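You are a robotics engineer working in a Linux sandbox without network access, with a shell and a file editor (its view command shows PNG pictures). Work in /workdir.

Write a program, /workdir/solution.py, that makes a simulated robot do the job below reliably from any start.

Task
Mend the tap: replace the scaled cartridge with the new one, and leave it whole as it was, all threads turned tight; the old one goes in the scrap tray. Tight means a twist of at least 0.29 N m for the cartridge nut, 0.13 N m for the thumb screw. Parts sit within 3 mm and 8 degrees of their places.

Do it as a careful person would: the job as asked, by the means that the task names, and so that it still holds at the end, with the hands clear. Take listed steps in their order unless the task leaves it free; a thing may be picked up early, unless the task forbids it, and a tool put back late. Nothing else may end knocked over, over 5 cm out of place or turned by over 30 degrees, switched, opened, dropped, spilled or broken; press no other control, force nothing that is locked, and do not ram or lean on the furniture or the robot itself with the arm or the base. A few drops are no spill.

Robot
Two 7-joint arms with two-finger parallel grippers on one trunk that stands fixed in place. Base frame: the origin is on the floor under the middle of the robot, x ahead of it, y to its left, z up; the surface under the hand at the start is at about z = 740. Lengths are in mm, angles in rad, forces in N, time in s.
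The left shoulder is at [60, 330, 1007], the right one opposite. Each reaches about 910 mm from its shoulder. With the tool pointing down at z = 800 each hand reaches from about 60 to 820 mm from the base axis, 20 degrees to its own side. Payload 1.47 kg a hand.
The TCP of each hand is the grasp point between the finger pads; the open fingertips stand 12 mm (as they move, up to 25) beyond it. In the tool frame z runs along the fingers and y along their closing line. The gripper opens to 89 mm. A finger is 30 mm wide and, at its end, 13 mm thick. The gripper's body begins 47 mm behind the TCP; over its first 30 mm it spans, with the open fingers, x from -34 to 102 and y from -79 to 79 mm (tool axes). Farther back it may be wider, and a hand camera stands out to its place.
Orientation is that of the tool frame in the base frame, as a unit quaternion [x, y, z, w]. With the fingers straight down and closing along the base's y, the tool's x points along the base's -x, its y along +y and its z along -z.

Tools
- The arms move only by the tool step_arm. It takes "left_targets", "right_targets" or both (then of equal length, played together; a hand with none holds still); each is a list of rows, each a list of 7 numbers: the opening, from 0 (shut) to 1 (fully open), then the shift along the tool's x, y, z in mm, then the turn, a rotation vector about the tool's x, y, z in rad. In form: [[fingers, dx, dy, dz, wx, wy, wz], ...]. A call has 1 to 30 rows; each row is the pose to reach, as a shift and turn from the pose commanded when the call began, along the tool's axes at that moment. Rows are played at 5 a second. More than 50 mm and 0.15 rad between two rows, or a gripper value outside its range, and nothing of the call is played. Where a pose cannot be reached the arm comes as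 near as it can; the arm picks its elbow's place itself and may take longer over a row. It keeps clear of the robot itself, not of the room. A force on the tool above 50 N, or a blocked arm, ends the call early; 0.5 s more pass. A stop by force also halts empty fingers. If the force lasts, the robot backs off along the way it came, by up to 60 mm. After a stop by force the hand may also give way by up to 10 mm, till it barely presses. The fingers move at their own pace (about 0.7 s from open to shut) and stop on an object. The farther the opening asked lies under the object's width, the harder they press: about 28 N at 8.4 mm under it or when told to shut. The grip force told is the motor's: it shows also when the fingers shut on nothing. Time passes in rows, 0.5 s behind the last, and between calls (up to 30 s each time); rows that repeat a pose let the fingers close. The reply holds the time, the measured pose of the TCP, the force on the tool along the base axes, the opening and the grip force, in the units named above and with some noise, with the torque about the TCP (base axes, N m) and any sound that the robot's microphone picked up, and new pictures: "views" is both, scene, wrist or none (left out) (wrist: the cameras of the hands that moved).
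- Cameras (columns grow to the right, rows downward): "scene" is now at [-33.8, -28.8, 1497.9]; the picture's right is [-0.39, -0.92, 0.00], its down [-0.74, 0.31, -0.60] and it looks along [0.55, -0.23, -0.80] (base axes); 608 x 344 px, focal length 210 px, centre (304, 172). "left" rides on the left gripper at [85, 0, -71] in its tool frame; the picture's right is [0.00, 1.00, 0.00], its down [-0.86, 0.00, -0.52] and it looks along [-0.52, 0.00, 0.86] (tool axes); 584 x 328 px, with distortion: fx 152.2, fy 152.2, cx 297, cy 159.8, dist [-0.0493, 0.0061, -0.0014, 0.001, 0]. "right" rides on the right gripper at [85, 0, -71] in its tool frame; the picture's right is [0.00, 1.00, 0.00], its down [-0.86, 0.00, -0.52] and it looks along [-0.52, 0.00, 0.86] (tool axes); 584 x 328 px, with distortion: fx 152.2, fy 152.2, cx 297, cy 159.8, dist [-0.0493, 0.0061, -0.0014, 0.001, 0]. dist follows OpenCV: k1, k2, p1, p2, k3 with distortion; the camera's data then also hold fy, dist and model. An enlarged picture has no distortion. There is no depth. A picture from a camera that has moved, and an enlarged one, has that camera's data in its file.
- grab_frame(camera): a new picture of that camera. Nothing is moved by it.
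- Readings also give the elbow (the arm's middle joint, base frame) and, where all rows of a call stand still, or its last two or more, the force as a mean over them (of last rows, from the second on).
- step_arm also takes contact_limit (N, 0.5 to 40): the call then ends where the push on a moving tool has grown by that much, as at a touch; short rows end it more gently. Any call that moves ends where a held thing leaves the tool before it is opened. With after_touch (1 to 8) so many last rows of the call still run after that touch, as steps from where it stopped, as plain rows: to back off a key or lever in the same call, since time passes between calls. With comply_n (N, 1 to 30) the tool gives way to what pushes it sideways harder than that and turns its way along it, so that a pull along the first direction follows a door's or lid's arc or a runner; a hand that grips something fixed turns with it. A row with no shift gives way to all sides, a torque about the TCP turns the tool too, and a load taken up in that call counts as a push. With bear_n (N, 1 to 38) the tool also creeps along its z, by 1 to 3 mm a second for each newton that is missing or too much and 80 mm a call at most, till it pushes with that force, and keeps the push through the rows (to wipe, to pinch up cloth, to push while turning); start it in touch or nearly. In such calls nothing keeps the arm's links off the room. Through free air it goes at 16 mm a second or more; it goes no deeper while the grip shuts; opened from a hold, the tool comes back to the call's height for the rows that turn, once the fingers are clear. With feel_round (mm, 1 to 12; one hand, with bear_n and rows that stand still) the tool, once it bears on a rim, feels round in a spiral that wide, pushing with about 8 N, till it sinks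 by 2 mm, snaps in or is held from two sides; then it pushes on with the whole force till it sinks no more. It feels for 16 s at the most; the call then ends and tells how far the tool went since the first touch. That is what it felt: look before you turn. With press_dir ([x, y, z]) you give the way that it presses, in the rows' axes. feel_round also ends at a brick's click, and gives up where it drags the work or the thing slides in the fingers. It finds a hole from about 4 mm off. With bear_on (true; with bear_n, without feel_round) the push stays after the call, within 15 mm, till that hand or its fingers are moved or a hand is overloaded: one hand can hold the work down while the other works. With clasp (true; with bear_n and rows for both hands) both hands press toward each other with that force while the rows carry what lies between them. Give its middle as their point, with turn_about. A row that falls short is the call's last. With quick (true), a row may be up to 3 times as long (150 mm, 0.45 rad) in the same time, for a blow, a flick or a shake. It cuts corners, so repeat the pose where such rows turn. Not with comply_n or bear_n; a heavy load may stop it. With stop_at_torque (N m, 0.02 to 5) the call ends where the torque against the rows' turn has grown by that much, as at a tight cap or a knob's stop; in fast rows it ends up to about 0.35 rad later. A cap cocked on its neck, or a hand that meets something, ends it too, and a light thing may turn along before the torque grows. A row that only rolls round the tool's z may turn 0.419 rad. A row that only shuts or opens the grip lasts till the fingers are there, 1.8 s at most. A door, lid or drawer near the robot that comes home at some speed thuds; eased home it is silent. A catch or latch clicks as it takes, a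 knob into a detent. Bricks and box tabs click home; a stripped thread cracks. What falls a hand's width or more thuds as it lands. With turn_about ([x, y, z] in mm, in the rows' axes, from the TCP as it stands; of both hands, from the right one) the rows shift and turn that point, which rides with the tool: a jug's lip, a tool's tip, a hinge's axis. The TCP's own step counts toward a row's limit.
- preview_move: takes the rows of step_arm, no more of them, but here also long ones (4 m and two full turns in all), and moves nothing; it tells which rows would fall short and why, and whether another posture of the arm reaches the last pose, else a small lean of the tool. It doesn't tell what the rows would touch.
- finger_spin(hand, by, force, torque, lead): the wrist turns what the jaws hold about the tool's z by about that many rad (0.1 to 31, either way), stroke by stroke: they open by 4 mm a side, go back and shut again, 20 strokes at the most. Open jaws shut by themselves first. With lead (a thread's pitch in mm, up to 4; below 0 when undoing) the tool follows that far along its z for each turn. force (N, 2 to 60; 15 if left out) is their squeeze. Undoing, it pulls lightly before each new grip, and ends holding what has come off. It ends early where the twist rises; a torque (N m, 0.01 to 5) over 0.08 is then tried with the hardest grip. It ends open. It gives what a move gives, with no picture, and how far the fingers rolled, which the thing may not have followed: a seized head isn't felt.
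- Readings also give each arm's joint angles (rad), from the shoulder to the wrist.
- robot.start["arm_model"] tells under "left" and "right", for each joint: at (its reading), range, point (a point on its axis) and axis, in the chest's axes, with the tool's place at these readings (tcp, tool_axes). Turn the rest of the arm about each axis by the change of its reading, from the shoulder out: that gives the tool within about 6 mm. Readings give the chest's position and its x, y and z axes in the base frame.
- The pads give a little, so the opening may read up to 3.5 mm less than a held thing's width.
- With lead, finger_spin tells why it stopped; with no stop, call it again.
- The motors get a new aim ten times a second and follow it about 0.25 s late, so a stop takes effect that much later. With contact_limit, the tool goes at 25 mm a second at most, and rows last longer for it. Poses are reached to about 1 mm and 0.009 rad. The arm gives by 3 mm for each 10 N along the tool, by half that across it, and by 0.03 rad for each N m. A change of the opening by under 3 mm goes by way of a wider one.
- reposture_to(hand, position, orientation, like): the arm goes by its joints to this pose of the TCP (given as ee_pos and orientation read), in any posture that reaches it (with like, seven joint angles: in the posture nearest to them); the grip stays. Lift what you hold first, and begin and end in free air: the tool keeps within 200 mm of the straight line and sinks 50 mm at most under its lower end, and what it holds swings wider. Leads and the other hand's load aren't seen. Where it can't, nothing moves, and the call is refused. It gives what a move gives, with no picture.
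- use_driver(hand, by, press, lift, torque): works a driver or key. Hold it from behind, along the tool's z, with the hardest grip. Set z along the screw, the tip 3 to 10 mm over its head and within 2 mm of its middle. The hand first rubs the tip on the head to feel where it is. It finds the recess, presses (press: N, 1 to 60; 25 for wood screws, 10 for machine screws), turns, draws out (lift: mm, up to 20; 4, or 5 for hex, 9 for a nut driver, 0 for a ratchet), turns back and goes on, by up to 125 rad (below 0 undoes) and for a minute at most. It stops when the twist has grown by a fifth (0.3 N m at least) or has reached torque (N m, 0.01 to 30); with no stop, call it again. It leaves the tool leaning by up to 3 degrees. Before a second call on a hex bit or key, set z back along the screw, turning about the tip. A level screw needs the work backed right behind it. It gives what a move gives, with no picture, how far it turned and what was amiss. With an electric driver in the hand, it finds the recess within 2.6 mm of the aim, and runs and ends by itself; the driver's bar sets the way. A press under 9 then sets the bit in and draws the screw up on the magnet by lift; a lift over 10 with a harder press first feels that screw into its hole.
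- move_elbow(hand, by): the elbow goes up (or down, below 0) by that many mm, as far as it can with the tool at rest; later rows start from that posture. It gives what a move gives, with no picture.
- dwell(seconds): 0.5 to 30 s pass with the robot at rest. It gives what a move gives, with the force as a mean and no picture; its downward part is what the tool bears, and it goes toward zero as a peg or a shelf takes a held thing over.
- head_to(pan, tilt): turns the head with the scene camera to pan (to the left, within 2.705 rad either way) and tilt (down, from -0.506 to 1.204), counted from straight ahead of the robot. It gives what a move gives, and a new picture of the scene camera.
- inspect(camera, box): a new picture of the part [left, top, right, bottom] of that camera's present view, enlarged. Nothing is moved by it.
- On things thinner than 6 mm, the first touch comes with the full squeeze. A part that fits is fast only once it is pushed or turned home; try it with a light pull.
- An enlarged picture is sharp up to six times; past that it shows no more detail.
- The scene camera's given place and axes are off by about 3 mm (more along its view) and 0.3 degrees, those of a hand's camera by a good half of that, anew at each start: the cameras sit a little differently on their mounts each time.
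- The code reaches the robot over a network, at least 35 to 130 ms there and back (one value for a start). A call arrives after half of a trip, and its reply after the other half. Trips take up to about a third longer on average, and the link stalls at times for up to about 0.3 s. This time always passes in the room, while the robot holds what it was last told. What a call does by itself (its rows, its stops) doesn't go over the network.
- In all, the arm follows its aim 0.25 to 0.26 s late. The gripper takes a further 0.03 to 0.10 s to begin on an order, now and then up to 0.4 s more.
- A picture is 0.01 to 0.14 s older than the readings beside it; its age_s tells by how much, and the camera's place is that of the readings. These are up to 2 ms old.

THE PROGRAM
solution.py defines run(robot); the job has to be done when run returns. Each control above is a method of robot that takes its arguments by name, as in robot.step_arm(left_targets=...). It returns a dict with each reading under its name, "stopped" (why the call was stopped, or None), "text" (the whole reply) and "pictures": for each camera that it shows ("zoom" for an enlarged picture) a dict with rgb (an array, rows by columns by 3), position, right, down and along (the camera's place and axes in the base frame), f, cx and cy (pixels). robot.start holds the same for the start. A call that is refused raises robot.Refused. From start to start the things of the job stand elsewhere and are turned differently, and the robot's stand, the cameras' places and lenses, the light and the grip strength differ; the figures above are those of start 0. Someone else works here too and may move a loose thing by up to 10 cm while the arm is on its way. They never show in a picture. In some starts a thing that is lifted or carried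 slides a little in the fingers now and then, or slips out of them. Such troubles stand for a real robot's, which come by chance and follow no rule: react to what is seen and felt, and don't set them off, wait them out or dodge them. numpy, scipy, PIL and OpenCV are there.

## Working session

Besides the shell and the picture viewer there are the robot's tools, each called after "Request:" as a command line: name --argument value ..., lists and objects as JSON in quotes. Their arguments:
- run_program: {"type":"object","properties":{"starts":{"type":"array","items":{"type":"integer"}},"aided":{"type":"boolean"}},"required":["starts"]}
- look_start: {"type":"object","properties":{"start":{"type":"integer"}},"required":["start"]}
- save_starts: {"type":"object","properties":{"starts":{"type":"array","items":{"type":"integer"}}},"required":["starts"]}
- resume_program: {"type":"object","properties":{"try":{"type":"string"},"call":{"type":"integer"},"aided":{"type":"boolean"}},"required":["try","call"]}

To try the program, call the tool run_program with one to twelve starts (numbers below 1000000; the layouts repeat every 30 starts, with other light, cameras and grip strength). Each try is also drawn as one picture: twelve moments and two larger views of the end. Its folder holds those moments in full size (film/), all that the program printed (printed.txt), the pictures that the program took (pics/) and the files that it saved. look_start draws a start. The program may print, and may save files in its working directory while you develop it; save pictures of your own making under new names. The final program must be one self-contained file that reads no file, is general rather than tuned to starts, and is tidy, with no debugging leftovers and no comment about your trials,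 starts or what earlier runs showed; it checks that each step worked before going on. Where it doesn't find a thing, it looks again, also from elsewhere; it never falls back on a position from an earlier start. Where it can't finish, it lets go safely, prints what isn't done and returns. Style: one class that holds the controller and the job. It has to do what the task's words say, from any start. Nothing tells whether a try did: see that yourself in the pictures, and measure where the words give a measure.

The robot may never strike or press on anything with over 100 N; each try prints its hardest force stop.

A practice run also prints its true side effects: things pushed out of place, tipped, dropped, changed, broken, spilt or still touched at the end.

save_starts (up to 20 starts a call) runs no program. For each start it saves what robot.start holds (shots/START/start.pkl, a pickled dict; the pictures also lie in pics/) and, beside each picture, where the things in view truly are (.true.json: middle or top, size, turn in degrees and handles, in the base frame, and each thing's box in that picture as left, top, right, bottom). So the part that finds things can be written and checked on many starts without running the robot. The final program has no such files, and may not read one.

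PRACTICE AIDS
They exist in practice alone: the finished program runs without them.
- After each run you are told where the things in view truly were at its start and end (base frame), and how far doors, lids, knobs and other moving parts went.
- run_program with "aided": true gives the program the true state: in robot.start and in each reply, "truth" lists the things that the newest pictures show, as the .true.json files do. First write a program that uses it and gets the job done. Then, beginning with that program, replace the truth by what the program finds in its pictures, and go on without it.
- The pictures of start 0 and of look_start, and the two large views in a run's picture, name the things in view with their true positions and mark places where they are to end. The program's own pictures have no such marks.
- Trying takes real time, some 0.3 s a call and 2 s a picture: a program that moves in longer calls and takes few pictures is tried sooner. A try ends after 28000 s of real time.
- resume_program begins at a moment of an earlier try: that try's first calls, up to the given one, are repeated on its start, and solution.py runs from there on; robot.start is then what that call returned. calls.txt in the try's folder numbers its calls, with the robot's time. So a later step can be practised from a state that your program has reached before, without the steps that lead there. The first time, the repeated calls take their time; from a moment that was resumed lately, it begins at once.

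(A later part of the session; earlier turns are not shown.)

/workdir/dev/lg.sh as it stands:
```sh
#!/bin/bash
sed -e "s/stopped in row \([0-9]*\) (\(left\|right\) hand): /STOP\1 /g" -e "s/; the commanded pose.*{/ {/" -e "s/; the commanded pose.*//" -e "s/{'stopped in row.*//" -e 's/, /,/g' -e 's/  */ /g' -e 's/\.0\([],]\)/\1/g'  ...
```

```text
74 l [513. 342. 950.] -> [512.2, 342.4, 949.3] y1.991 j-1.13 F [0.3, 0.5, -1.3] M [-0.02, -0.01, -0.01] w 34.5 27.4  
  TRUTH ['new cartridge', [512.0, 343.0, 928.0], 24.0, 0]
77 l [497. -50. 950.] -> [495.9, -49.0, 949.2] y0.997 j-1.59 F [-0.8, -0.1, -0.2] M [0.02, -0.02, -0.01] w 34.5 27.3  
  TRUTH ['new cartridge', [496.0, -48.0, 928.0], -33.0, 0]
   RESYNC [-0.3  2.4  0.9]
80 l [513. 342. 950.] -> [512.7, 344.4, 950.9] y2.001 j-1.12 F [0.3, -0.6, -0.1] M [-0.02, -0.02, 0.02] w 34.5 27.7  
  TRUTH ['new cartridge', [512.0, 345.0, 930.0], 25.0, 0]
82 l [513. 342. 801.] -> [512.4, 341.9, 800.1] y2.001 j-1.41 F [-0.8, -0.6, -0.2] M [0.04, -0.02, 0.03] w 34.5 28.3  
  TRUTH ['new cartridge', [512.0, 342.0, 779.0], 25.0, 0]
83 l [513. 342. 790.] -> [512.8, 341.4, 794.1] y1.998 j-1.44 F [-0.6, 0.2, -0.1] M [-0.02, -0.03, 0.0] w 34.5 28.2 stopped in row 3 (left hand): the force on the tool changed by as much as was asked; the commanded pose now li {'stopped in row 3 (left hand)': "the force on the tool changed by as much as was asked; the commanded pose now lies on the row's line, as far along as the tool got"}
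84 l [512.8 341.4 794.1] -> [512.8, 341.4, 794.0] y1.998 j-1.44 F [-0.2, -0.1, 0.2] M [-0.01, 0.0, 0.01] w 50.4 0.0  
85 l [513. 342. 863.] -> [512.3, 340.9, 863.0] y1.998 j-1.26 F [0.0, -0.1, -0.4] M [-0.01, 0.0, 0.01] w 50.4 0.1  
  TRUTH ['new cartridge', [513.0, 342.0, 773.0], 25.0, 0]

start 9: the program ran to its end; ended at 77 s after 61 calls; force stops 0; side effects: none; picture: runs/015_start9/film.png
truly, at the start (base frame, mm): new cartridge middle [389.0, 299.0, 787.0], turned -10.0 degrees; tap lever middle [463.0, 0.0, 873.0], turned -90.0 degrees; cover dome middle [497.0, 0.0, 846.0], turned -90.0 degrees; thumb screw middle [497.0, 0.0, 881.0], turned -90.0 degrees; scrap top [566.0, -233.0, 744.0], turned -58.0 degrees; mixer tap middle [462.0, 0.0, 790.0], turned -90.0 degrees; tap kit board middle [444.0, 282.0, 754.0], turned -66.0 degrees; scrap tray middle [566.0, -233.0, 755.0], turned -58.0 degrees; tap leaflet middle [714.0, 92.0, 873.0], turned -91.0 degrees
truly, at the end (base frame, mm): new cartridge middle [389.0, 298.0, 787.0], turned 25.0 degrees; tap lever middle [463.0, 0.0, 873.0], turned -90.0 degrees; cover dome middle [497.0, 0.0, 846.0], turned -90.0 degrees; thumb screw middle [497.0, 0.0, 881.0], turned -90.0 degrees; scrap top [566.0, -233.0, 744.0], turned -58.0 degrees; tap kit board middle [444.0, 282.0, 754.0], turned -66.0 degrees; clip pack middle [412.0, 590.0, 749.0], turned -86.0 degrees; mixer tap middle [462.0, 0.0, 790.0], turned -90.0 degrees; olive pack middle [522.0, 590.0, 749.0], turned -86.0 degrees; tap leaflet middle [714.0, 92.0, 873.0], turned -91.0 degrees; brown site box right inner wall middle [404.0, 699.0, 741.0], turned to 0.0 degrees (shut 90.0, open 0.0); brown site box right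 wall top middle [404.0, 728.0, 741.0], turned to 0.0 degrees (shut 90.0, open 0.0)
truly, parts that move: brown site box right inner wall turns from 90 (shut) to 0 (open) degrees: 0 at the start, 0 to 0 on the way, 0 at the end; brown site box right wall top turns from 90 (shut) to 0 (open) degrees: 0 at the start, 0 to 0 on the way, 0 at the end
 -> [389.2, 298.9, 808.4] y1.998 j-0.98 F [-0.3, -0.2, -0.2] M [0.0, -0.02, 0.0] w 34.5 27.7 stopped in row 3 (left hand): the force on the tool changed by as much as was asked; the commanded pose now li {'stopped in row 3 (left hand)': "the force on the tool changed by as much as was asked; the commanded pose now lies on the row's line, as far along as the tool got"}
58 l [389.2 298.9 808.4] -> [389.3, 298.7, 808.4] y1.998 j-0.98 F [0.1, -0.3, 0.6] M [0.0, 0.01, 0.01] w 50.2 0.1  
60 l [389. 299. 877.] -> [388.3, 298.7, 877.1] y1.998 j-0.94 F [-0.2, -1.1, -0.6] M [0.02, -0.01, -0.02] w 50.2 0.1  
  TRUTH ['new cartridge', [389.0, 299.0, 787.0], 24.0, 0]
61 l [389. 299. 862.] -> [388.7, 299.3, 862.1] y1.989 j-0.96 F [0.1, -0.3, -0.3] M [-0.01, 0.01, 0.02] w 50.2 0.0  
  TRUTH ['new cartridge', [389.0, 299.0, 787.0], 24.0, 0]
62 l [389. 299. 808.] -> [388.5, 299.2, 808.0] y1.989 j-0.99 F [-0.4, -0.5, -0.1] M [-0.01, 0.0, -0.01] w 50.2 0.0  
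64 l [389. 299. 808.] -> [388.5, 299.1, 808.2] y1.989 j-0.99 F [0.1, -0.5, 0.6] M [0.02, 0.0, 0.03] w 34.6 28.1  
  TRUTH ['new cartridge', [389.0, 298.0, 787.0], 24.0, 0]
65 l [389. 299. 950.] -> [388.1, 298.9, 950.4] y1.989 j-0.94 F [0.2, 0.0, 0.2] M [0.01, 0.01, -0.03] w 34.6 28.9  
  TRUTH ['new cartridge', [389.0, 298.0, 929.0], 24.0, 0]
68 l [497.   0. 950.] -> [496.5, -0.1, 949.4] y1.003 j-1.50 F [0.4, 0.5, -0.1] M [0.0, 0.0, -0.03] w 34.6 28.3  
  TRUTH ['new cartridge', [496.0, -1.0, 928.0], -32.0, 0]
71 l [389. 299. 950.] -> [388.6, 298.3, 949.4] y1.998 j-0.93 F [0.1, -0.5, -0.1] M [0.0, 0.02, 0.04] w 34.6 27.7  
  TRUTH ['new cartridge', [389.0, 298.0, 928.0], 25.0, 0]
72 l [389. 299. 815.] -> [388.1, 299.2, 815.1] y1.998 j-0.98 F [-0.3, -0.2, -0.9] M [-0.01, 0.02, 0.0] w 34.6 28.1  
  TRUTH ['new cartridge', [388.0, 298.0, 794.0], 25.0, 0]
74 l [389. 299. 804.] -> [388.8, 298.3, 808.3] y1.998 j-0.98 F [0.9, 0.2, 0.6] M [0.04, 0.03, -0.03] w 34.6 27.6 stopped in row 3 (left hand): the force on the tool changed by as much as was asked; the commanded pose now li {'stopped in row 3 (left hand)': "the force on the tool changed by as much as was asked; the commanded pose now lies on the row's line, as far along as the tool got"}
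75 l [388.8 298.3 808.3] -> [388.7, 298.3, 808.2] y1.998 j-0.98 F [-0.3, 0.0, -0.3] M [0.0, -0.02, -0.02] w 50.6 0.1  
76 l [389. 299. 877.] -> [389.0, 299.6, 877.1] y1.998 j-0.95 F [0.3, -0.5, 0.1] M [-0.01, 0.03, 0.0] w 50.6 0.1  
  TRUTH ['new cartridge', [389.0, 298.0, 787.0], 25.0, 0]

start 11: the program ran to its end; ended at 68 s after 49 calls; force stops 0; side effects: none; picture: runs/015_start11/film.png
truly, at the start (base frame, mm): new cartridge middle [399.0, 387.0, 773.0], turned -96.0 degrees; tap lever middle [463.0, 0.0, 873.0], turned -90.0 degrees; cover dome middle [497.0, 0.0, 846.0], turned -90.0 degrees; thumb screw middle [497.0, 0.0, 881.0], turned -90.0 degrees; scrap top [506.0, -225.0, 744.0], turned -99.0 degrees; scrap tray middle [506.0, -225.0, 755.0], turned -99.0 degrees; tap kit board middle [450.0, 260.0, 754.0], turned -60.0 degrees; mixer tap middle [462.0, 0.0, 790.0], turned -90.0 degrees; tap leaflet middle [723.0, 65.0, 873.0], turned -84.0 degrees
truly, at the end (base frame, mm): new cartridge middle [388.0, 410.0, 756.0], turned -46.0 degrees; tap lever middle [463.0, 0.0, 873.0], turned -90.0 degrees; cover dome middle [497.0, 0.0, 846.0], turned -90.0 degrees; thumb screw middle [497.0, 0.0, 881.0], turned -90.0 degrees; scrap top [506.0, -225.0, 744.0], turned -99.0 degrees; tap kit board middle [450.0, 260.0, 754.0], turned -60.0 degrees; clip pack middle [412.0, 590.0, 749.0], turned -86.0 degrees; olive pack middle [522.0, 590.0, 749.0], turned -86.0 degrees; brown site box right inner wall middle [404.0, 699.0, 741.0], turned to 0.0 degrees (shut 90.0, open 0.0); brown site box right wall top middle [404.0, 728.0, 741.0], turned to 0.0 degrees (shut 90.0, open 0.0); brown site box right outer wall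 middle [404.0, 757.0, 741.0], turned to 0.0 degrees (shut 90.0, open 0.0); brown site box right front ear middle [323.0, 762.0, 741.0], turned to -0.0 degrees (shut 90.0, open 0.0); brown site box right back ear middle [485.0, 762.0, 741.0], turned to 0.0 degrees (shut 90.0, open 0.0); mixer tap middle [462.0, 0.0, 790.0], turned -90.0 degrees; brown site box right lid wing middle [571.0, 772.0, 741.0], turned to 0.0 degrees (shut 90.0, open 0.0)
truly, parts that move: brown site box right inner wall turns from 90 (shut) to 0 (open) degrees: 0 at the start, 0 to 0 on the way, 0 at the end; brown site box right wall top turns from 90 (shut) to 0 (open) degrees: 0 at the start, 0 to 0 on the way, 0 at the end; brown site box right outer wall turns from 90 (shut) to 0 (open) degrees: 0 at the start, 0 to 0 on the way, 0 at the end; brown site box right front ear turns from 90 (shut) to 0 (open) degrees: -0 at the start, -0 to -0 on the way, -0 at the end; brown site box right back ear turns from 90 (shut) to 0 (open) degrees: 0 at the start, 0 to 0 on the way, 0 at the end; brown site box right lid wing turns from 90 (shut) to 0 (open) degrees: 0 at the start, 0 to 0 on the way, 0 at the end
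h as was asked; the commanded pose now lies on the row's line, as far along as the tool got"}
45 l [398.2 387.  794.7] -> [399.1, 387.3, 794.5] y2.000 j-1.20 F [0.0, 0.1, 1.3] M [-0.02, 0.01, -0.01] w 49.9 0.0  
46 l [399. 387. 863.] -> [399.6, 388.2, 865.1] y2.000 j-1.06 F [0.9, 0.4, -0.3] M [0.0, 0.01, 0.01] w 49.9 0.0  
  TRUTH ['new cartridge', [399.0, 387.0, 773.0], -156.0, 0]
51 l [399. 387. 848.] -> [397.6, 387.0, 848.0] y5.133 j1.89 F [0.3, -0.1, -0.2] M [0.01, -0.01, 0.01] w 49.9 0.1  
  TRUTH ['new cartridge', [399.0, 387.0, 773.0], -156.0, 0]
53 l [399. 387. 794.] -> [398.9, 386.0, 794.2] y5.128 j1.84 F [0.5, 0.5, -0.2] M [0.02, 0.01, 0.0] w 49.9 0.1  
54 l [399. 387. 794.] -> [398.8, 386.0, 794.3] y5.128 j1.84 F [0.3, 0.3, 0.4] M [-0.02, -0.01, -0.01] w 34.4 27.8  
  TRUTH ['new cartridge', [398.0, 387.0, 773.0], -156.0, 0]
56 l [399. 387. 950.] -> [398.2, 385.7, 950.9] y5.128 j1.92 F [-0.2, 0.3, -1.1] M [-0.01, 0.02, -0.02] w 34.4 27.8  
  TRUTH ['new cartridge', [398.0, 387.0, 930.0], -156.0, 0]
60 l [496.3   2.7 950. ] -> [459.3, 141.7, 949.8] y2.530 j-0.15 F [0.1, -0.8, -0.6] M [0.04, -0.01, -0.01] w 20.3 0.2 stopped in row 21 (left hand): the held thing left the tool; the commanded pose is now the measured one {'heard': 'thud', 'stopped in row 21 (left hand)': 'the held thing left the tool; the commanded pose is now the measured one'}
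  TRUTH ['new cartridge', [399.0, 393.0, 757.0], -38.0, 90]
   RESYNC [-1.8  2.6  2. ]
62 l [399. 387. 950.] -> [397.2, 389.6, 952.0] y2.006 j-1.07 F [-1.2, 0.0, 0.2] M [-0.02, -0.02, 0.01] w 20.3 0.0  
  TRUTH ['new cartridge', [388.0, 408.0, 756.0], -45.0, 90]
64 l [399. 387. 801.] -> [398.7, 386.1, 800.2] y2.007 j-1.20 F [-1.1, -0.3, -0.2] M [0.02, 0.0, 0.01] w 20.3 0.1  
  TRUTH ['new cartridge', [388.0, 408.0, 756.0], -45.0, 90]
66 l [399. 387. 790.] -> [400.2, 385.4, 792.5] y2.007 j-1.23 F [-0.4, -0.9, 0.4] M [-0.01, -0.01, 0.05] w 20.3 0.1 stopped in row 3 (left hand): the force on the tool changed by as much as was asked; the commanded pose now li {'stopped in row 3 (left hand)': "the force on the tool changed by as much as was asked; the commanded pose now lies on the row's line, as far along as the tool got"}
67 l [400.2 385.4 792.5] -> [399.2, 385.3, 792.3] y2.007 j-1.22 F [0.2, 0.4, -0.2] M [0.02, -0.01, -0.02] w 50.4 0.1  
68 l [399. 387. 863.] -> [397.0, 387.3, 863.5] y2.007 j-1.10 F [0.2, 0.1, -0.2] M [0.01, -0.01, -0.02] w 50.4 0.0  
  TRUTH ['new cartridge', [388.0, 410.0, 756.0], -46.0, 90]

start 17: the program ran to its end; ended at 29 s after 27 calls; force stops 0; side effects: none; picture: runs/015_start17/film.png
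truly, at the start (base frame, mm): new cartridge middle [432.0, 132.0, 756.0], turned 12.0 degrees; tap lever middle [513.0, 50.0, 873.0], turned -90.0 degrees; cover dome middle [547.0, 50.0, 846.0], turned -90.0 degrees; thumb screw middle [547.0, 50.0, 881.0], turned -90.0 degrees; scrap top [559.0, -152.0, 744.0], turned -75.0 degrees; scrap tray middle [559.0, -152.0, 755.0], turned -75.0 degrees; mixer tap middle [512.0, 50.0, 790.0], turned -90.0 degrees; tap kit board middle [472.0, 298.0, 754.0], turned -81.0 degrees
truly, at the end (base frame, mm): new cartridge middle [432.0, 132.0, 756.0], turned 12.0 degrees; tap lever middle [513.0, 50.0, 873.0], turned -90.0 degrees; cover dome middle [547.0, 50.0, 846.0], turned -90.0 degrees; thumb screw middle [547.0, 50.0, 881.0], turned -90.0 degrees; scrap top [559.0, -152.0, 744.0], turned -75.0 degrees; mixer tap middle [512.0, 50.0, 790.0], turned -90.0 degrees; tap kit board middle [472.0, 298.0, 754.0], turned -81.0 degrees; tap leaflet middle [725.0, 174.0, 873.0], turned -89.0 degrees; scrap tray middle [559.0, -152.0, 755.0], turned -75.0 degrees
   RESYNC [-1.7 -0.5 -1.8]
2 r [ 330. -450. 1100.] -> [328.3, -450.5, 1098.2] y-0.497 j-2.45 F [0.1, -0.2, 0.8] M [0.02, -0.03, 0.0] w 88.8 0.0  
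4 l [ 360.   60. 1150.] -> [360.0, 59.6, 1151.1] y-0.000 j-2.33 F [0.1, -0.6, -0.5] M [0.01, -0.02, 0.01] w 88.8 0.0  
6 l [547.  50. 960.] -> [546.2, 49.9, 959.9] y-0.000 j-2.76 F [0.6, -0.5, 0.5] M [-0.01, 0.0, 0.01] w 88.8 0.0  
7 l [547.  50. 950.] -> [546.3, 50.4, 950.9] y-0.000 j-2.76 F [0.3, 0.0, -0.4] M [0.01, 0.03, 0.0] w 88.8 0.0  
8 l [547.  50. 935.] -> [546.9, 50.4, 936.5] y0.000 j-2.77 F [0.5, 0.5, 0.7] M [0.01, 0.02, 0.03] w 88.8 0.1  
10 l [547.  50. 935.] -> [546.0, 50.0, 934.9] y1.602 j-1.25 F [-0.3, 0.5, 0.4] M [0.01, 0.01, -0.01] w 88.8 0.0  
11 l [547.  50. 935.] -> [546.8, 49.2, 935.3] y3.204 j0.23 F [-0.7, -1.0, 0.0] M [0.0, 0.0, 0.01] w 88.8 0.1  
12 l [547.  50. 935.] -> [547.0, 50.9, 935.8] y4.701 j1.59 F [-1.2, 0.5, -1.7] M [0.03, -0.02, 0.0] w 88.8 0.0  
15 l [547.  50. 935.] -> [547.2, 50.0, 935.0] y0.297 j-2.47 F [-0.5, 0.3, -0.2] M [-0.01, -0.01, -0.04] w 88.8 0.1  
16 l [547.  50. 960.] -> [546.6, 50.9, 960.2] y0.303 j-2.45 F [0.2, 0.1, -0.6] M [0.01, 0.0, -0.04] w 88.8 0.2  
18 l [443.4 222.6 960. ] -> [443.4, 221.7, 959.5] y0.303 j-2.39 F [0.2, -0.6, -0.1] M [-0.01, -0.02, 0.04] w 88.8 0.1  
20 l [443.4 222.6 900. ] -> [443.2, 222.5, 901.6] y0.303 j-2.43 F [0.0, 0.0, -0.9] M [0.04, -0.01, -0.02] w 88.8 0.0  
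  TRUTH ['new cartridge', [432.0, 132.0, 756.0], 12.0, 90]
21 l [443.4 222.6 960. ] -> [443.8, 221.6, 960.4] y0.303 j-2.39 F [0.2, 0.1, 0.1] M [0.02, -0.03, -0.02] w 88.8 0.0  
23 l [432. 132. 960.] -> [432.4, 130.5, 959.7] y0.497 j-2.07 F [-0.1, 1.0, 0.9] M [0.02, 0.0, -0.01] w 88.8 0.1  
24 l [432. 132. 900.] -> [431.8, 131.9, 900.0] y0.497 j-2.11 F [0.7, -0.1, -0.6] M [-0.01, -0.01, -0.01] w 88.8 0.1  
  TRUTH ['new cartridge', [432.0, 132.0, 756.0], 12.0, 90]
29 l [432. 132. 930.] -> [432.3, 132.1, 929.5] y3.138 j0.53 F [-0.1, -0.7, 0.6] M [-0.02, 0.04, 0.03] w 88.8 0.0

start 19: the program ran to its end; ended at 48 s after 37 calls; force stops 0; side effects: none; picture: runs/015_start19/film.png
truly, at the start (base frame, mm): new cartridge middle [626.0, 467.0, 773.0], turned 70.0 degrees; tap lever middle [513.0, 100.0, 873.0], turned -90.0 degrees; cover dome middle [547.0, 100.0, 846.0], turned -90.0 degrees; thumb screw middle [547.0, 100.0, 881.0], turned -90.0 degrees; scrap top [578.0, -108.0, 744.0], turned -96.0 degrees; tap kit board middle [434.0, 330.0, 754.0], turned -89.0 degrees; mixer tap middle [512.0, 100.0, 790.0], turned -90.0 degrees; scrap tray middle [578.0, -108.0, 755.0], turned -96.0 degrees
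truly, at the end (base frame, mm): new cartridge middle [639.0, 441.0, 758.0], turned 26.0 degrees; tap lever middle [513.0, 100.0, 873.0], turned -90.0 degrees; cover dome middle [547.0, 100.0, 846.0], turned -90.0 degrees; thumb screw middle [547.0, 100.0, 881.0], turned -90.0 degrees; scrap top [578.0, -108.0, 744.0], turned -96.0 degrees; olive pack middle [572.0, 690.0, 749.0], turned -86.0 degrees; tap kit board middle [434.0, 330.0, 754.0], turned -89.0 degrees; clip pack middle [462.0, 690.0, 749.0], turned -86.0 degrees; tap leaflet middle [776.0, 129.0, 873.0], turned -89.0 degrees; mixer tap middle [512.0, 100.0, 790.0], turned -90.0 degrees; brown site box right inner wall middle [454.0, 799.0, 741.0], turned to 0.0 degrees (shut 90.0, open 0.0); brown site box right wall top middle [454.0, 828.0, 741.0], turned to 0.0 degrees (shut 90.0, open 0.0); brown site box right back ear middle [535.0, 862.0, 741.0], turned to 0.0 degrees (shut 90.0, open 0.0); brown site box right lid wing middle [621.0, 872.0, 741.0], turned to 0.0 degrees (shut 90.0, open 0.0); brown site box right outer wall middle [454.0, 857.0, 741.0], turned to 0.0 degrees (shut 90.0, open 0.0)
truly, parts that move: brown site box right inner wall turns from 90 (shut) to 0 (open) degrees: 0 at the start, 0 to 0 on the way, 0 at the end; brown site box right wall top turns from 90 (shut) to 0 (open) degrees: 0 at the start, 0 to 0 on the way, 0 at the end; brown site box right back ear turns from 90 (shut) to 0 (open) degrees: 0 at the start, 0 to 0 on the way, 0 at the end; brown site box right lid wing turns from 90 (shut) to 0 (open) degrees: 0 at the start, 0 to 0 on the way, 0 at the end; brown site box right outer wall turns from 90 (shut) to 0 (open) degrees: 0 at the start, 0 to 0 on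 the way, 0 at the end
3 j-2.39 F [-0.3, 0.2, -0.3] M [0.0, 0.0, 0.02] w 88.6 0.0  
21 l [395.2 259.3 900. ] -> [395.4, 260.0, 899.2] y0.303 j-2.40 F [0.1, 0.5, -0.1] M [-0.02, -0.01, -0.01] w 88.6 0.0  
  TRUTH ['new cartridge', [626.0, 467.0, 773.0], 70.0, 0]
23 l [395.2 259.3 960. ] -> [395.5, 259.9, 959.6] y0.303 j-2.39 F [0.4, 0.4, -1.6] M [-0.04, 0.02, -0.01] w 88.6 0.1  
25 l [626. 467. 960.] -> [625.4, 465.7, 958.6] y0.497 j-3.06 F [0.1, 0.0, -0.8] M [-0.01, 0.03, -0.03] w 88.6 0.0  
27 l [626. 467. 900.] -> [625.3, 466.7, 899.5] y0.499 j-3.07 F [-0.6, -0.3, -0.5] M [0.05, 0.0, -0.01] w 88.6 0.1  
  TRUTH ['new cartridge', [626.0, 467.0, 773.0], 70.0, 0]
31 l [626. 467. 848.] -> [626.1, 466.6, 847.8] y2.790 j-0.97 F [-0.1, 0.0, 0.1] M [-0.03, -0.03, 0.03] w 49.9 0.1  
  TRUTH ['new cartridge', [626.0, 467.0, 773.0], 70.0, 0]
32 l [626. 467. 794.] -> [626.3, 467.9, 794.8] y2.790 j-1.02 F [0.7, 0.3, -0.3] M [-0.01, -0.01, 0.02] w 49.9 0.0  
34 l [626. 467. 794.] -> [626.4, 467.9, 794.9] y2.790 j-1.02 F [-0.8, -0.4, 0.0] M [0.02, -0.02, 0.03] w 34.8 27.6  
  TRUTH ['new cartridge', [627.0, 468.0, 773.0], 70.0, 0]
36 l [626. 467. 950.] -> [626.3, 465.8, 950.1] y2.790 j-0.90 F [-0.2, -0.2, -0.5] M [0.01, 0.01, 0.03] w 23.6 13.6  
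  TRUTH ['new cartridge', [626.0, 465.0, 918.0], 70.0, 3]
39 l [547. 100. 950.] -> [550.1, 103.5, 952.7] y1.006 j-1.82 F [0.7, 7.9, 4.2] M [0.49, -0.08, -0.01] w 24.0 15.2  
  TRUTH ['new cartridge', [553.0, 109.0, 920.0], -31.0, 35]
42 l [626. 467. 950.] -> [625.5, 466.2, 949.2] y2.003 j-1.66 F [-0.3, 0.1, -1.0] M [-0.01, 0.02, -0.01] w 23.4 14.1  
  TRUTH ['new cartridge', [623.0, 472.0, 916.0], 26.0, 35]
44 l [626. 467. 801.] -> [628.1, 466.9, 808.8] y2.003 j-1.75 F [-1.9, -0.9, 12.6] M [0.1, 0.19, 0.06] w 23.4 13.8  
  TRUTH ['new cartridge', [625.0, 473.0, 775.0], 26.0, 35]
45 l [626. 467. 790.] -> [627.0, 467.4, 809.1] y2.003 j-1.75 F [-1.0, 1.0, 0.9] M [0.04, 0.04, -0.01] w 23.4 13.6 stopped in row 2 (left hand): the force on the tool changed by as much as was asked; the commanded pose now li {'stopped in row 2 (left hand)': "the force on the tool changed by as much as was asked; the commanded pose now lies on the row's line, as far along as the tool got"}
46 l [627.  467.4 809.1] -> [626.4, 466.7, 808.2] y2.003 j-1.75 F [0.1, -0.4, 0.2] M [-0.04, 0.02, 0.0] w 50.0 0.0  
48 l [626. 467. 863.] -> [625.7, 465.8, 863.9] y2.003 j-1.70 F [-0.2, -0.8, 0.4] M [-0.03, 0.01, 0.04] w 50.0 0.1  
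  TRUTH ['new cartridge', [639.0, 441.0, 758.0], 26.0, 90]

start 20: the program ran to its end; ended at 29 s after 27 calls; force stops 0; side effects: none; picture: runs/015_start20/film.png
truly, at the start (base frame, mm): new cartridge middle [415.0, 33.0, 764.0], turned 0.0 degrees; tap lever middle [413.0, -50.0, 873.0], turned -90.0 degrees; cover dome middle [447.0, -50.0, 846.0], turned -90.0 degrees; thumb screw middle [447.0, -50.0, 881.0], turned -90.0 degrees; scrap top [464.0, -306.0, 744.0], turned -107.0 degrees; mixer tap middle [412.0, -50.0, 790.0], turned -90.0 degrees; tap kit board middle [325.0, 183.0, 754.0], turned -87.0 degrees; scrap tray middle [464.0, -306.0, 755.0], turned -107.0 degrees; tap leaflet middle [656.0, -90.0, 873.0], turned -93.0 degrees
truly, at the end (base frame, mm): new cartridge middle [415.0, 33.0, 764.0], turned 0.0 degrees; tap lever middle [413.0, -50.0, 873.0], turned -90.0 degrees; cover dome middle [447.0, -50.0, 846.0], turned -90.0 degrees; thumb screw middle [447.0, -50.0, 881.0], turned -90.0 degrees; scrap top [464.0, -306.0, 744.0], turned -107.0 degrees; mixer tap middle [412.0, -50.0, 790.0], turned -90.0 degrees; tap kit board middle [325.0, 183.0, 754.0], turned -87.0 degrees; tap leaflet middle [656.0, -90.0, 873.0], turned -93.0 degrees; scrap tray middle [464.0, -306.0, 755.0], turned -107.0 degrees
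2 r [ 330. -450. 1100.] -> [330.4, -451.1, 1100.3] y-0.501 j-2.31 F [-0.6, 0.1, 1.0] M [-0.01, 0.01, 0.03] w 89.1 0.0  
4 l [ 360.   60. 1150.] -> [359.3, 60.2, 1150.1] y-0.000 j-2.38 F [-0.2, 0.3, 0.3] M [0.04, -0.02, 0.0] w 88.9 0.0  
6 l [447. -50. 960.] -> [447.1, -50.0, 959.2] y-0.000 j-2.38 F [-0.4, 0.8, -0.2] M [-0.04, 0.03, 0.0] w 88.9 0.1  
7 l [447. -50. 950.] -> [445.8, -49.9, 949.2] y-0.000 j-2.38 F [-0.4, -0.2, 0.3] M [-0.01, 0.04, 0.01] w 88.9 0.0  
8 l [447. -50. 935.] -> [447.0, -50.3, 934.0] y0.000 j-2.39 F [0.3, 0.5, 0.0] M [0.01, -0.01, -0.01] w 88.9 0.0  
9 l [447. -50. 935.] -> [446.9, -50.1, 934.9] y1.602 j-0.83 F [0.2, -0.4, -0.1] M [0.02, 0.01, 0.03] w 88.9 0.1  
11 l [447. -50. 935.] -> [446.7, -49.9, 935.2] y3.204 j0.73 F [0.4, 0.6, -0.1] M [-0.01, 0.01, 0.0] w 88.9 0.1  
12 l [447. -50. 935.] -> [447.2, -50.5, 934.1] y4.701 j2.17 F [0.8, 0.2, 0.6] M [0.01, -0.02, 0.01] w 88.9 0.1  
15 l [447. -50. 935.] -> [446.8, -50.4, 935.4] y0.299 j-2.09 F [0.1, 0.9, 0.0] M [-0.03, 0.01, 0.02] w 88.9 0.1  
16 l [447. -50. 960.] -> [445.8, -51.2, 959.4] y0.303 j-2.08 F [-0.8, -0.4, -0.1] M [0.04, 0.0, 0.02] w 88.9 0.0  
18 l [288.7 111.  960. ] -> [288.4, 111.8, 957.8] y0.303 j-2.00 F [0.0, -0.9, 0.2] M [0.0, -0.02, -0.01] w 88.9 0.1  
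19 l [288.7 111.  900. ] -> [289.8, 111.0, 899.5] y0.303 j-2.01 F [-0.4, -0.5, 0.1] M [0.01, 0.02, 0.0] w 88.9 0.1  
  TRUTH ['new cartridge', [415.0, 33.0, 764.0], 0.0, 74]
21 l [288.7 111.  960. ] -> [289.9, 111.2, 960.7] y0.303 j-2.01 F [0.1, 0.2, -0.2] M [-0.02, 0.0, 0.04] w 88.9 0.1  
23 l [415.  33. 960.] -> [415.7, 33.4, 960.8] y0.499 j-1.94 F [-0.1, 0.3, 0.2] M [0.03, 0.01, 0.01] w 88.9 0.0  
24 l [415.  33. 900.] -> [415.5, 33.0, 901.2] y0.499 j-1.96 F [-0.1, -0.2, 0.3] M [0.01, -0.02, -0.01] w 88.9 0.2  
  TRUTH ['new cartridge', [415.0, 33.0, 764.0], 0.0, 74]
29 l [415.  33. 930.] -> [415.3, 33.5, 930.1] y3.144 j0.69 F [-0.5, 0.5, 0.5] M [-0.01, 0.01, 0.0] w 88.9 0.0

start 24: the program ran to its end; ended at 29 s after 27 calls; force stops 0; side effects: none; picture: runs/015_start24/film.png
truly, at the start (base frame, mm): new cartridge middle [547.0, 148.0, 757.0], turned 12.0 degrees; tap lever middle [463.0, 50.0, 873.0], turned -90.0 degrees; cover dome middle [497.0, 50.0, 846.0], turned -90.0 degrees; thumb screw middle [497.0, 50.0, 881.0], turned -90.0 degrees; scrap top [531.0, -145.0, 744.0], turned -58.0 degrees; mixer tap middle [462.0, 50.0, 790.0], turned -90.0 degrees; scrap tray middle [531.0, -145.0, 755.0], turned -58.0 degrees; tap kit board middle [474.0, 298.0, 754.0], turned -76.0 degrees
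truly, at the end (base frame, mm): new cartridge middle [547.0, 148.0, 757.0], turned 12.0 degrees; tap lever middle [463.0, 50.0, 873.0], turned -90.0 degrees; cover dome middle [497.0, 50.0, 846.0], turned -90.0 degrees; thumb screw middle [497.0, 50.0, 881.0], turned -90.0 degrees; scrap top [531.0, -145.0, 744.0], turned -58.0 degrees; mixer tap middle [462.0, 50.0, 790.0], turned -90.0 degrees; tap leaflet middle [740.0, 119.0, 873.0], turned -93.0 degrees; tap kit board middle [474.0, 298.0, 754.0], turned -76.0 degrees; scrap tray middle [531.0, -145.0, 755.0], turned -58.0 degrees
3 r [ 330. -450. 1100.] -> [329.4, -450.7, 1099.8] y-0.499 j-2.57 F [0.0, 0.4, 0.3] M [0.0, -0.02, 0.0] w 88.7 0.0  
4 l [ 360.   60. 1150.] -> [359.0, 59.8, 1149.1] y-0.000 j-2.31 F [-0.1, -0.9, 0.0] M [0.0, -0.02, 0.03] w 88.6 0.1  
6 l [497.  50. 960.] -> [498.9, 49.6, 958.6] y0.002 j-2.66 F [0.0, 0.1, 0.3] M [-0.01, -0.05, -0.02] w 88.6 0.1  
7 l [497.  50. 950.] -> [497.5, 49.7, 949.0] y0.002 j-2.67 F [-0.1, -0.4, 0.1] M [-0.02, 0.01, -0.01] w 88.6 0.0  
8 l [497.  50. 935.] -> [497.5, 49.8, 933.8] y0.002 j-2.68 F [-0.2, -0.7, -0.5] M [0.0, 0.0, 0.03] w 88.6 0.2  
10 l [497.  50. 935.] -> [497.4, 49.3, 935.0] y1.610 j-1.12 F [0.3, 0.1, -0.1] M [0.0, 0.01, 0.02] w 88.6 0.0  
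11 l [497.  50. 935.] -> [498.1, 50.0, 935.2] y3.204 j0.37 F [-0.1, -0.1, 0.2] M [-0.03, 0.01, -0.01] w 88.6 0.0  
12 l [497.  50. 935.] -> [497.5, 49.6, 934.7] y4.704 j1.72 F [-0.5, -0.6, 0.2] M [0.0, -0.01, 0.04] w 88.6 0.1  
15 l [497.  50. 935.] -> [497.1, 49.2, 934.9] y0.293 j-2.38 F [-0.6, 0.7, 0.1] M [0.01, -0.01, -0.02] w 88.6 0.0  
16 l [497.  50. 960.] -> [496.4, 48.8, 959.5] y0.297 j-2.36 F [0.2, 0.1, -0.5] M [-0.01, 0.02, -0.01] w 88.6 0.0  
18 l [452.1 220.4 960. ] -> [452.1, 220.4, 959.3] y0.299 j-2.40 F [-0.6, -0.4, -1.0] M [-0.01, 0.02, -0.01] w 88.6 0.1  
20 l [452.1 220.4 900. ] -> [453.0, 221.4, 900.3] y0.299 j-2.45 F [0.1, -0.5, -0.1] M [0.0, -0.02, -0.01] w 88.6 0.1  
  TRUTH ['new cartridge', [547.0, 148.0, 757.0], 12.0, 90]
21 l [452.1 220.4 960. ] -> [453.6, 220.7, 960.3] y0.299 j-2.41 F [0.3, -0.5, -0.4] M [0.01, -0.01, -0.02] w 88.6 0.0  
23 l [547. 148. 960.] -> [547.8, 148.0, 960.4] y0.499 j-2.42 F [0.6, 0.2, -0.6] M [0.0, 0.04, 0.03] w 88.6 0.0  
24 l [547. 148. 900.] -> [547.1, 147.6, 900.2] y0.499 j-2.46 F [-0.5, -0.8, -0.2] M [0.0, 0.01, 0.03] w 88.6 0.1  
  TRUTH ['new cartridge', [547.0, 148.0, 757.0], 12.0, 90]
29 l [547. 148. 930.] -> [546.7, 147.7, 929.8] y3.146 j0.00 F [-0.4, -0.1, 0.0] M [-0.02, 0.01, -0.01] w 88.6 0.1
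```

```bash
cd /workdir; ls runs | tail -12 | tr '\n' ' '
```

```text
015_start1 015_start11 015_start17 015_start19 015_start2 015_start20 015_start24 015_start3 015_start4 015_start5 015_start7 015_start9 
```

```bash
cd /workdir; for s in 3 11 19; do echo == $s; dev/lg.sh runs/015_start$s/printed.txt | sed 's/\[[0-9., -]*\] -> //; s/ F .* w / w /; s/the force on.*//' | awk '/ 2[0-9]\.[0-9] |thud| 1[0-9]\.[0-9] /{printf "\n%s",$0} /TRUTH/{printf "%s",$0}' | sed "s/ TRUTH \['new cartridge',/ T/g; s/ j-*[0-9.]*//" | cut -c1-120 | tail -9; echo; done
```

```text
== 3
39 l [602,245.2,949.9] y2.003 w 34.3 28.0  T[602,245,928],25,0]
41 l [601.6,245.2,815] y2.001 w 34.3 27.6  T[602,245,793],25,0]
42 l [601.4,244.7,809.1] y2.001 w 34.3 27.5 STOP3  T[602,244,787],25,0] T[602,244,787],25,0]
48 l [602.3,244.2,807.8] y2.008 w 34.3 27.6  T[602,245,787],25,0]
50 l [602.1,244.8,950.4] y2.008 w 34.3 28.1  T[602,245,929],25,0]
52 l [597.3,-0,948.8] y1.002 w 34.3 28.3  T[597,0,928],-33,0]
54 l [602.2,244.2,950] y2.001 w 34.3 27.5  T[602,245,929],24,0]
57 l [602.6,244.7,814.1] y1.998 w 20.3 0.1 STOP5 the held thing left the tool {'heard': 'thud','stopped in row 5 (left h
58 l [601.8,244.3,804.1] y1.998 w 20.3 0.0  T[735,346,757],104,90]

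== 11
41 l [399.2,387.2,950] y2.000 w 34.4 27.7  T[399,387,928],-156,0]
42 l [401.7,388,800.6] y2.000 w 34.4 27.2  T[402,388,779],-156,0]
44 l [398.2,387,794.7] y2.000 w 34.4 28.0 STOP3  T[399,387,773],-156,0] T[399,387,773],-156,0]
54 l [398.8,386,794.3] y5.128 w 34.4 27.8  T[398,387,773],-156,0]
56 l [398.2,385.7,950.9] y5.128 w 34.4 27.8  T[398,387,930],-156,0]
60 l [459.3,141.7,949.8] y2.530 w 20.3 0.2 STOP21 the held thing left the tool {'heard': 'thud','stopped in row 21 (left
62 l [397.2,389.6,952] y2.006 w 20.3 0.0  T[388,408,756],-45,90]
64 l [398.7,386.1,800.2] y2.007 w 20.3 0.1  T[388,408,756],-45,90]
66 l [400.2,385.4,792.5] y2.007 w 20.3 0.1 STOP3  T[388,410,756],-46,90]

== 19
 T[626,467,773],70,0] T[626,467,773],70,0] T[626,467,773],70,0]
34 l [626.4,467.9,794.9] y2.790 w 34.8 27.6  T[627,468,773],70,0]
36 l [626.3,465.8,950.1] y2.790 w 23.6 13.6  T[626,465,918],70,3]
39 l [550.1,103.5,952.7] y1.006 w 24.0 15.2  T[553,109,920],-31,35]
42 l [625.5,466.2,949.2] y2.003 w 23.4 14.1  T[623,472,916],26,35]
44 l [628.1,466.9,808.8] y2.003 w 23.4 13.8  T[625,473,775],26,35]
45 l [627,467.4,809.1] y2.003 w 23.4 13.6 STOP2  T[639,441,758],26,90]
```

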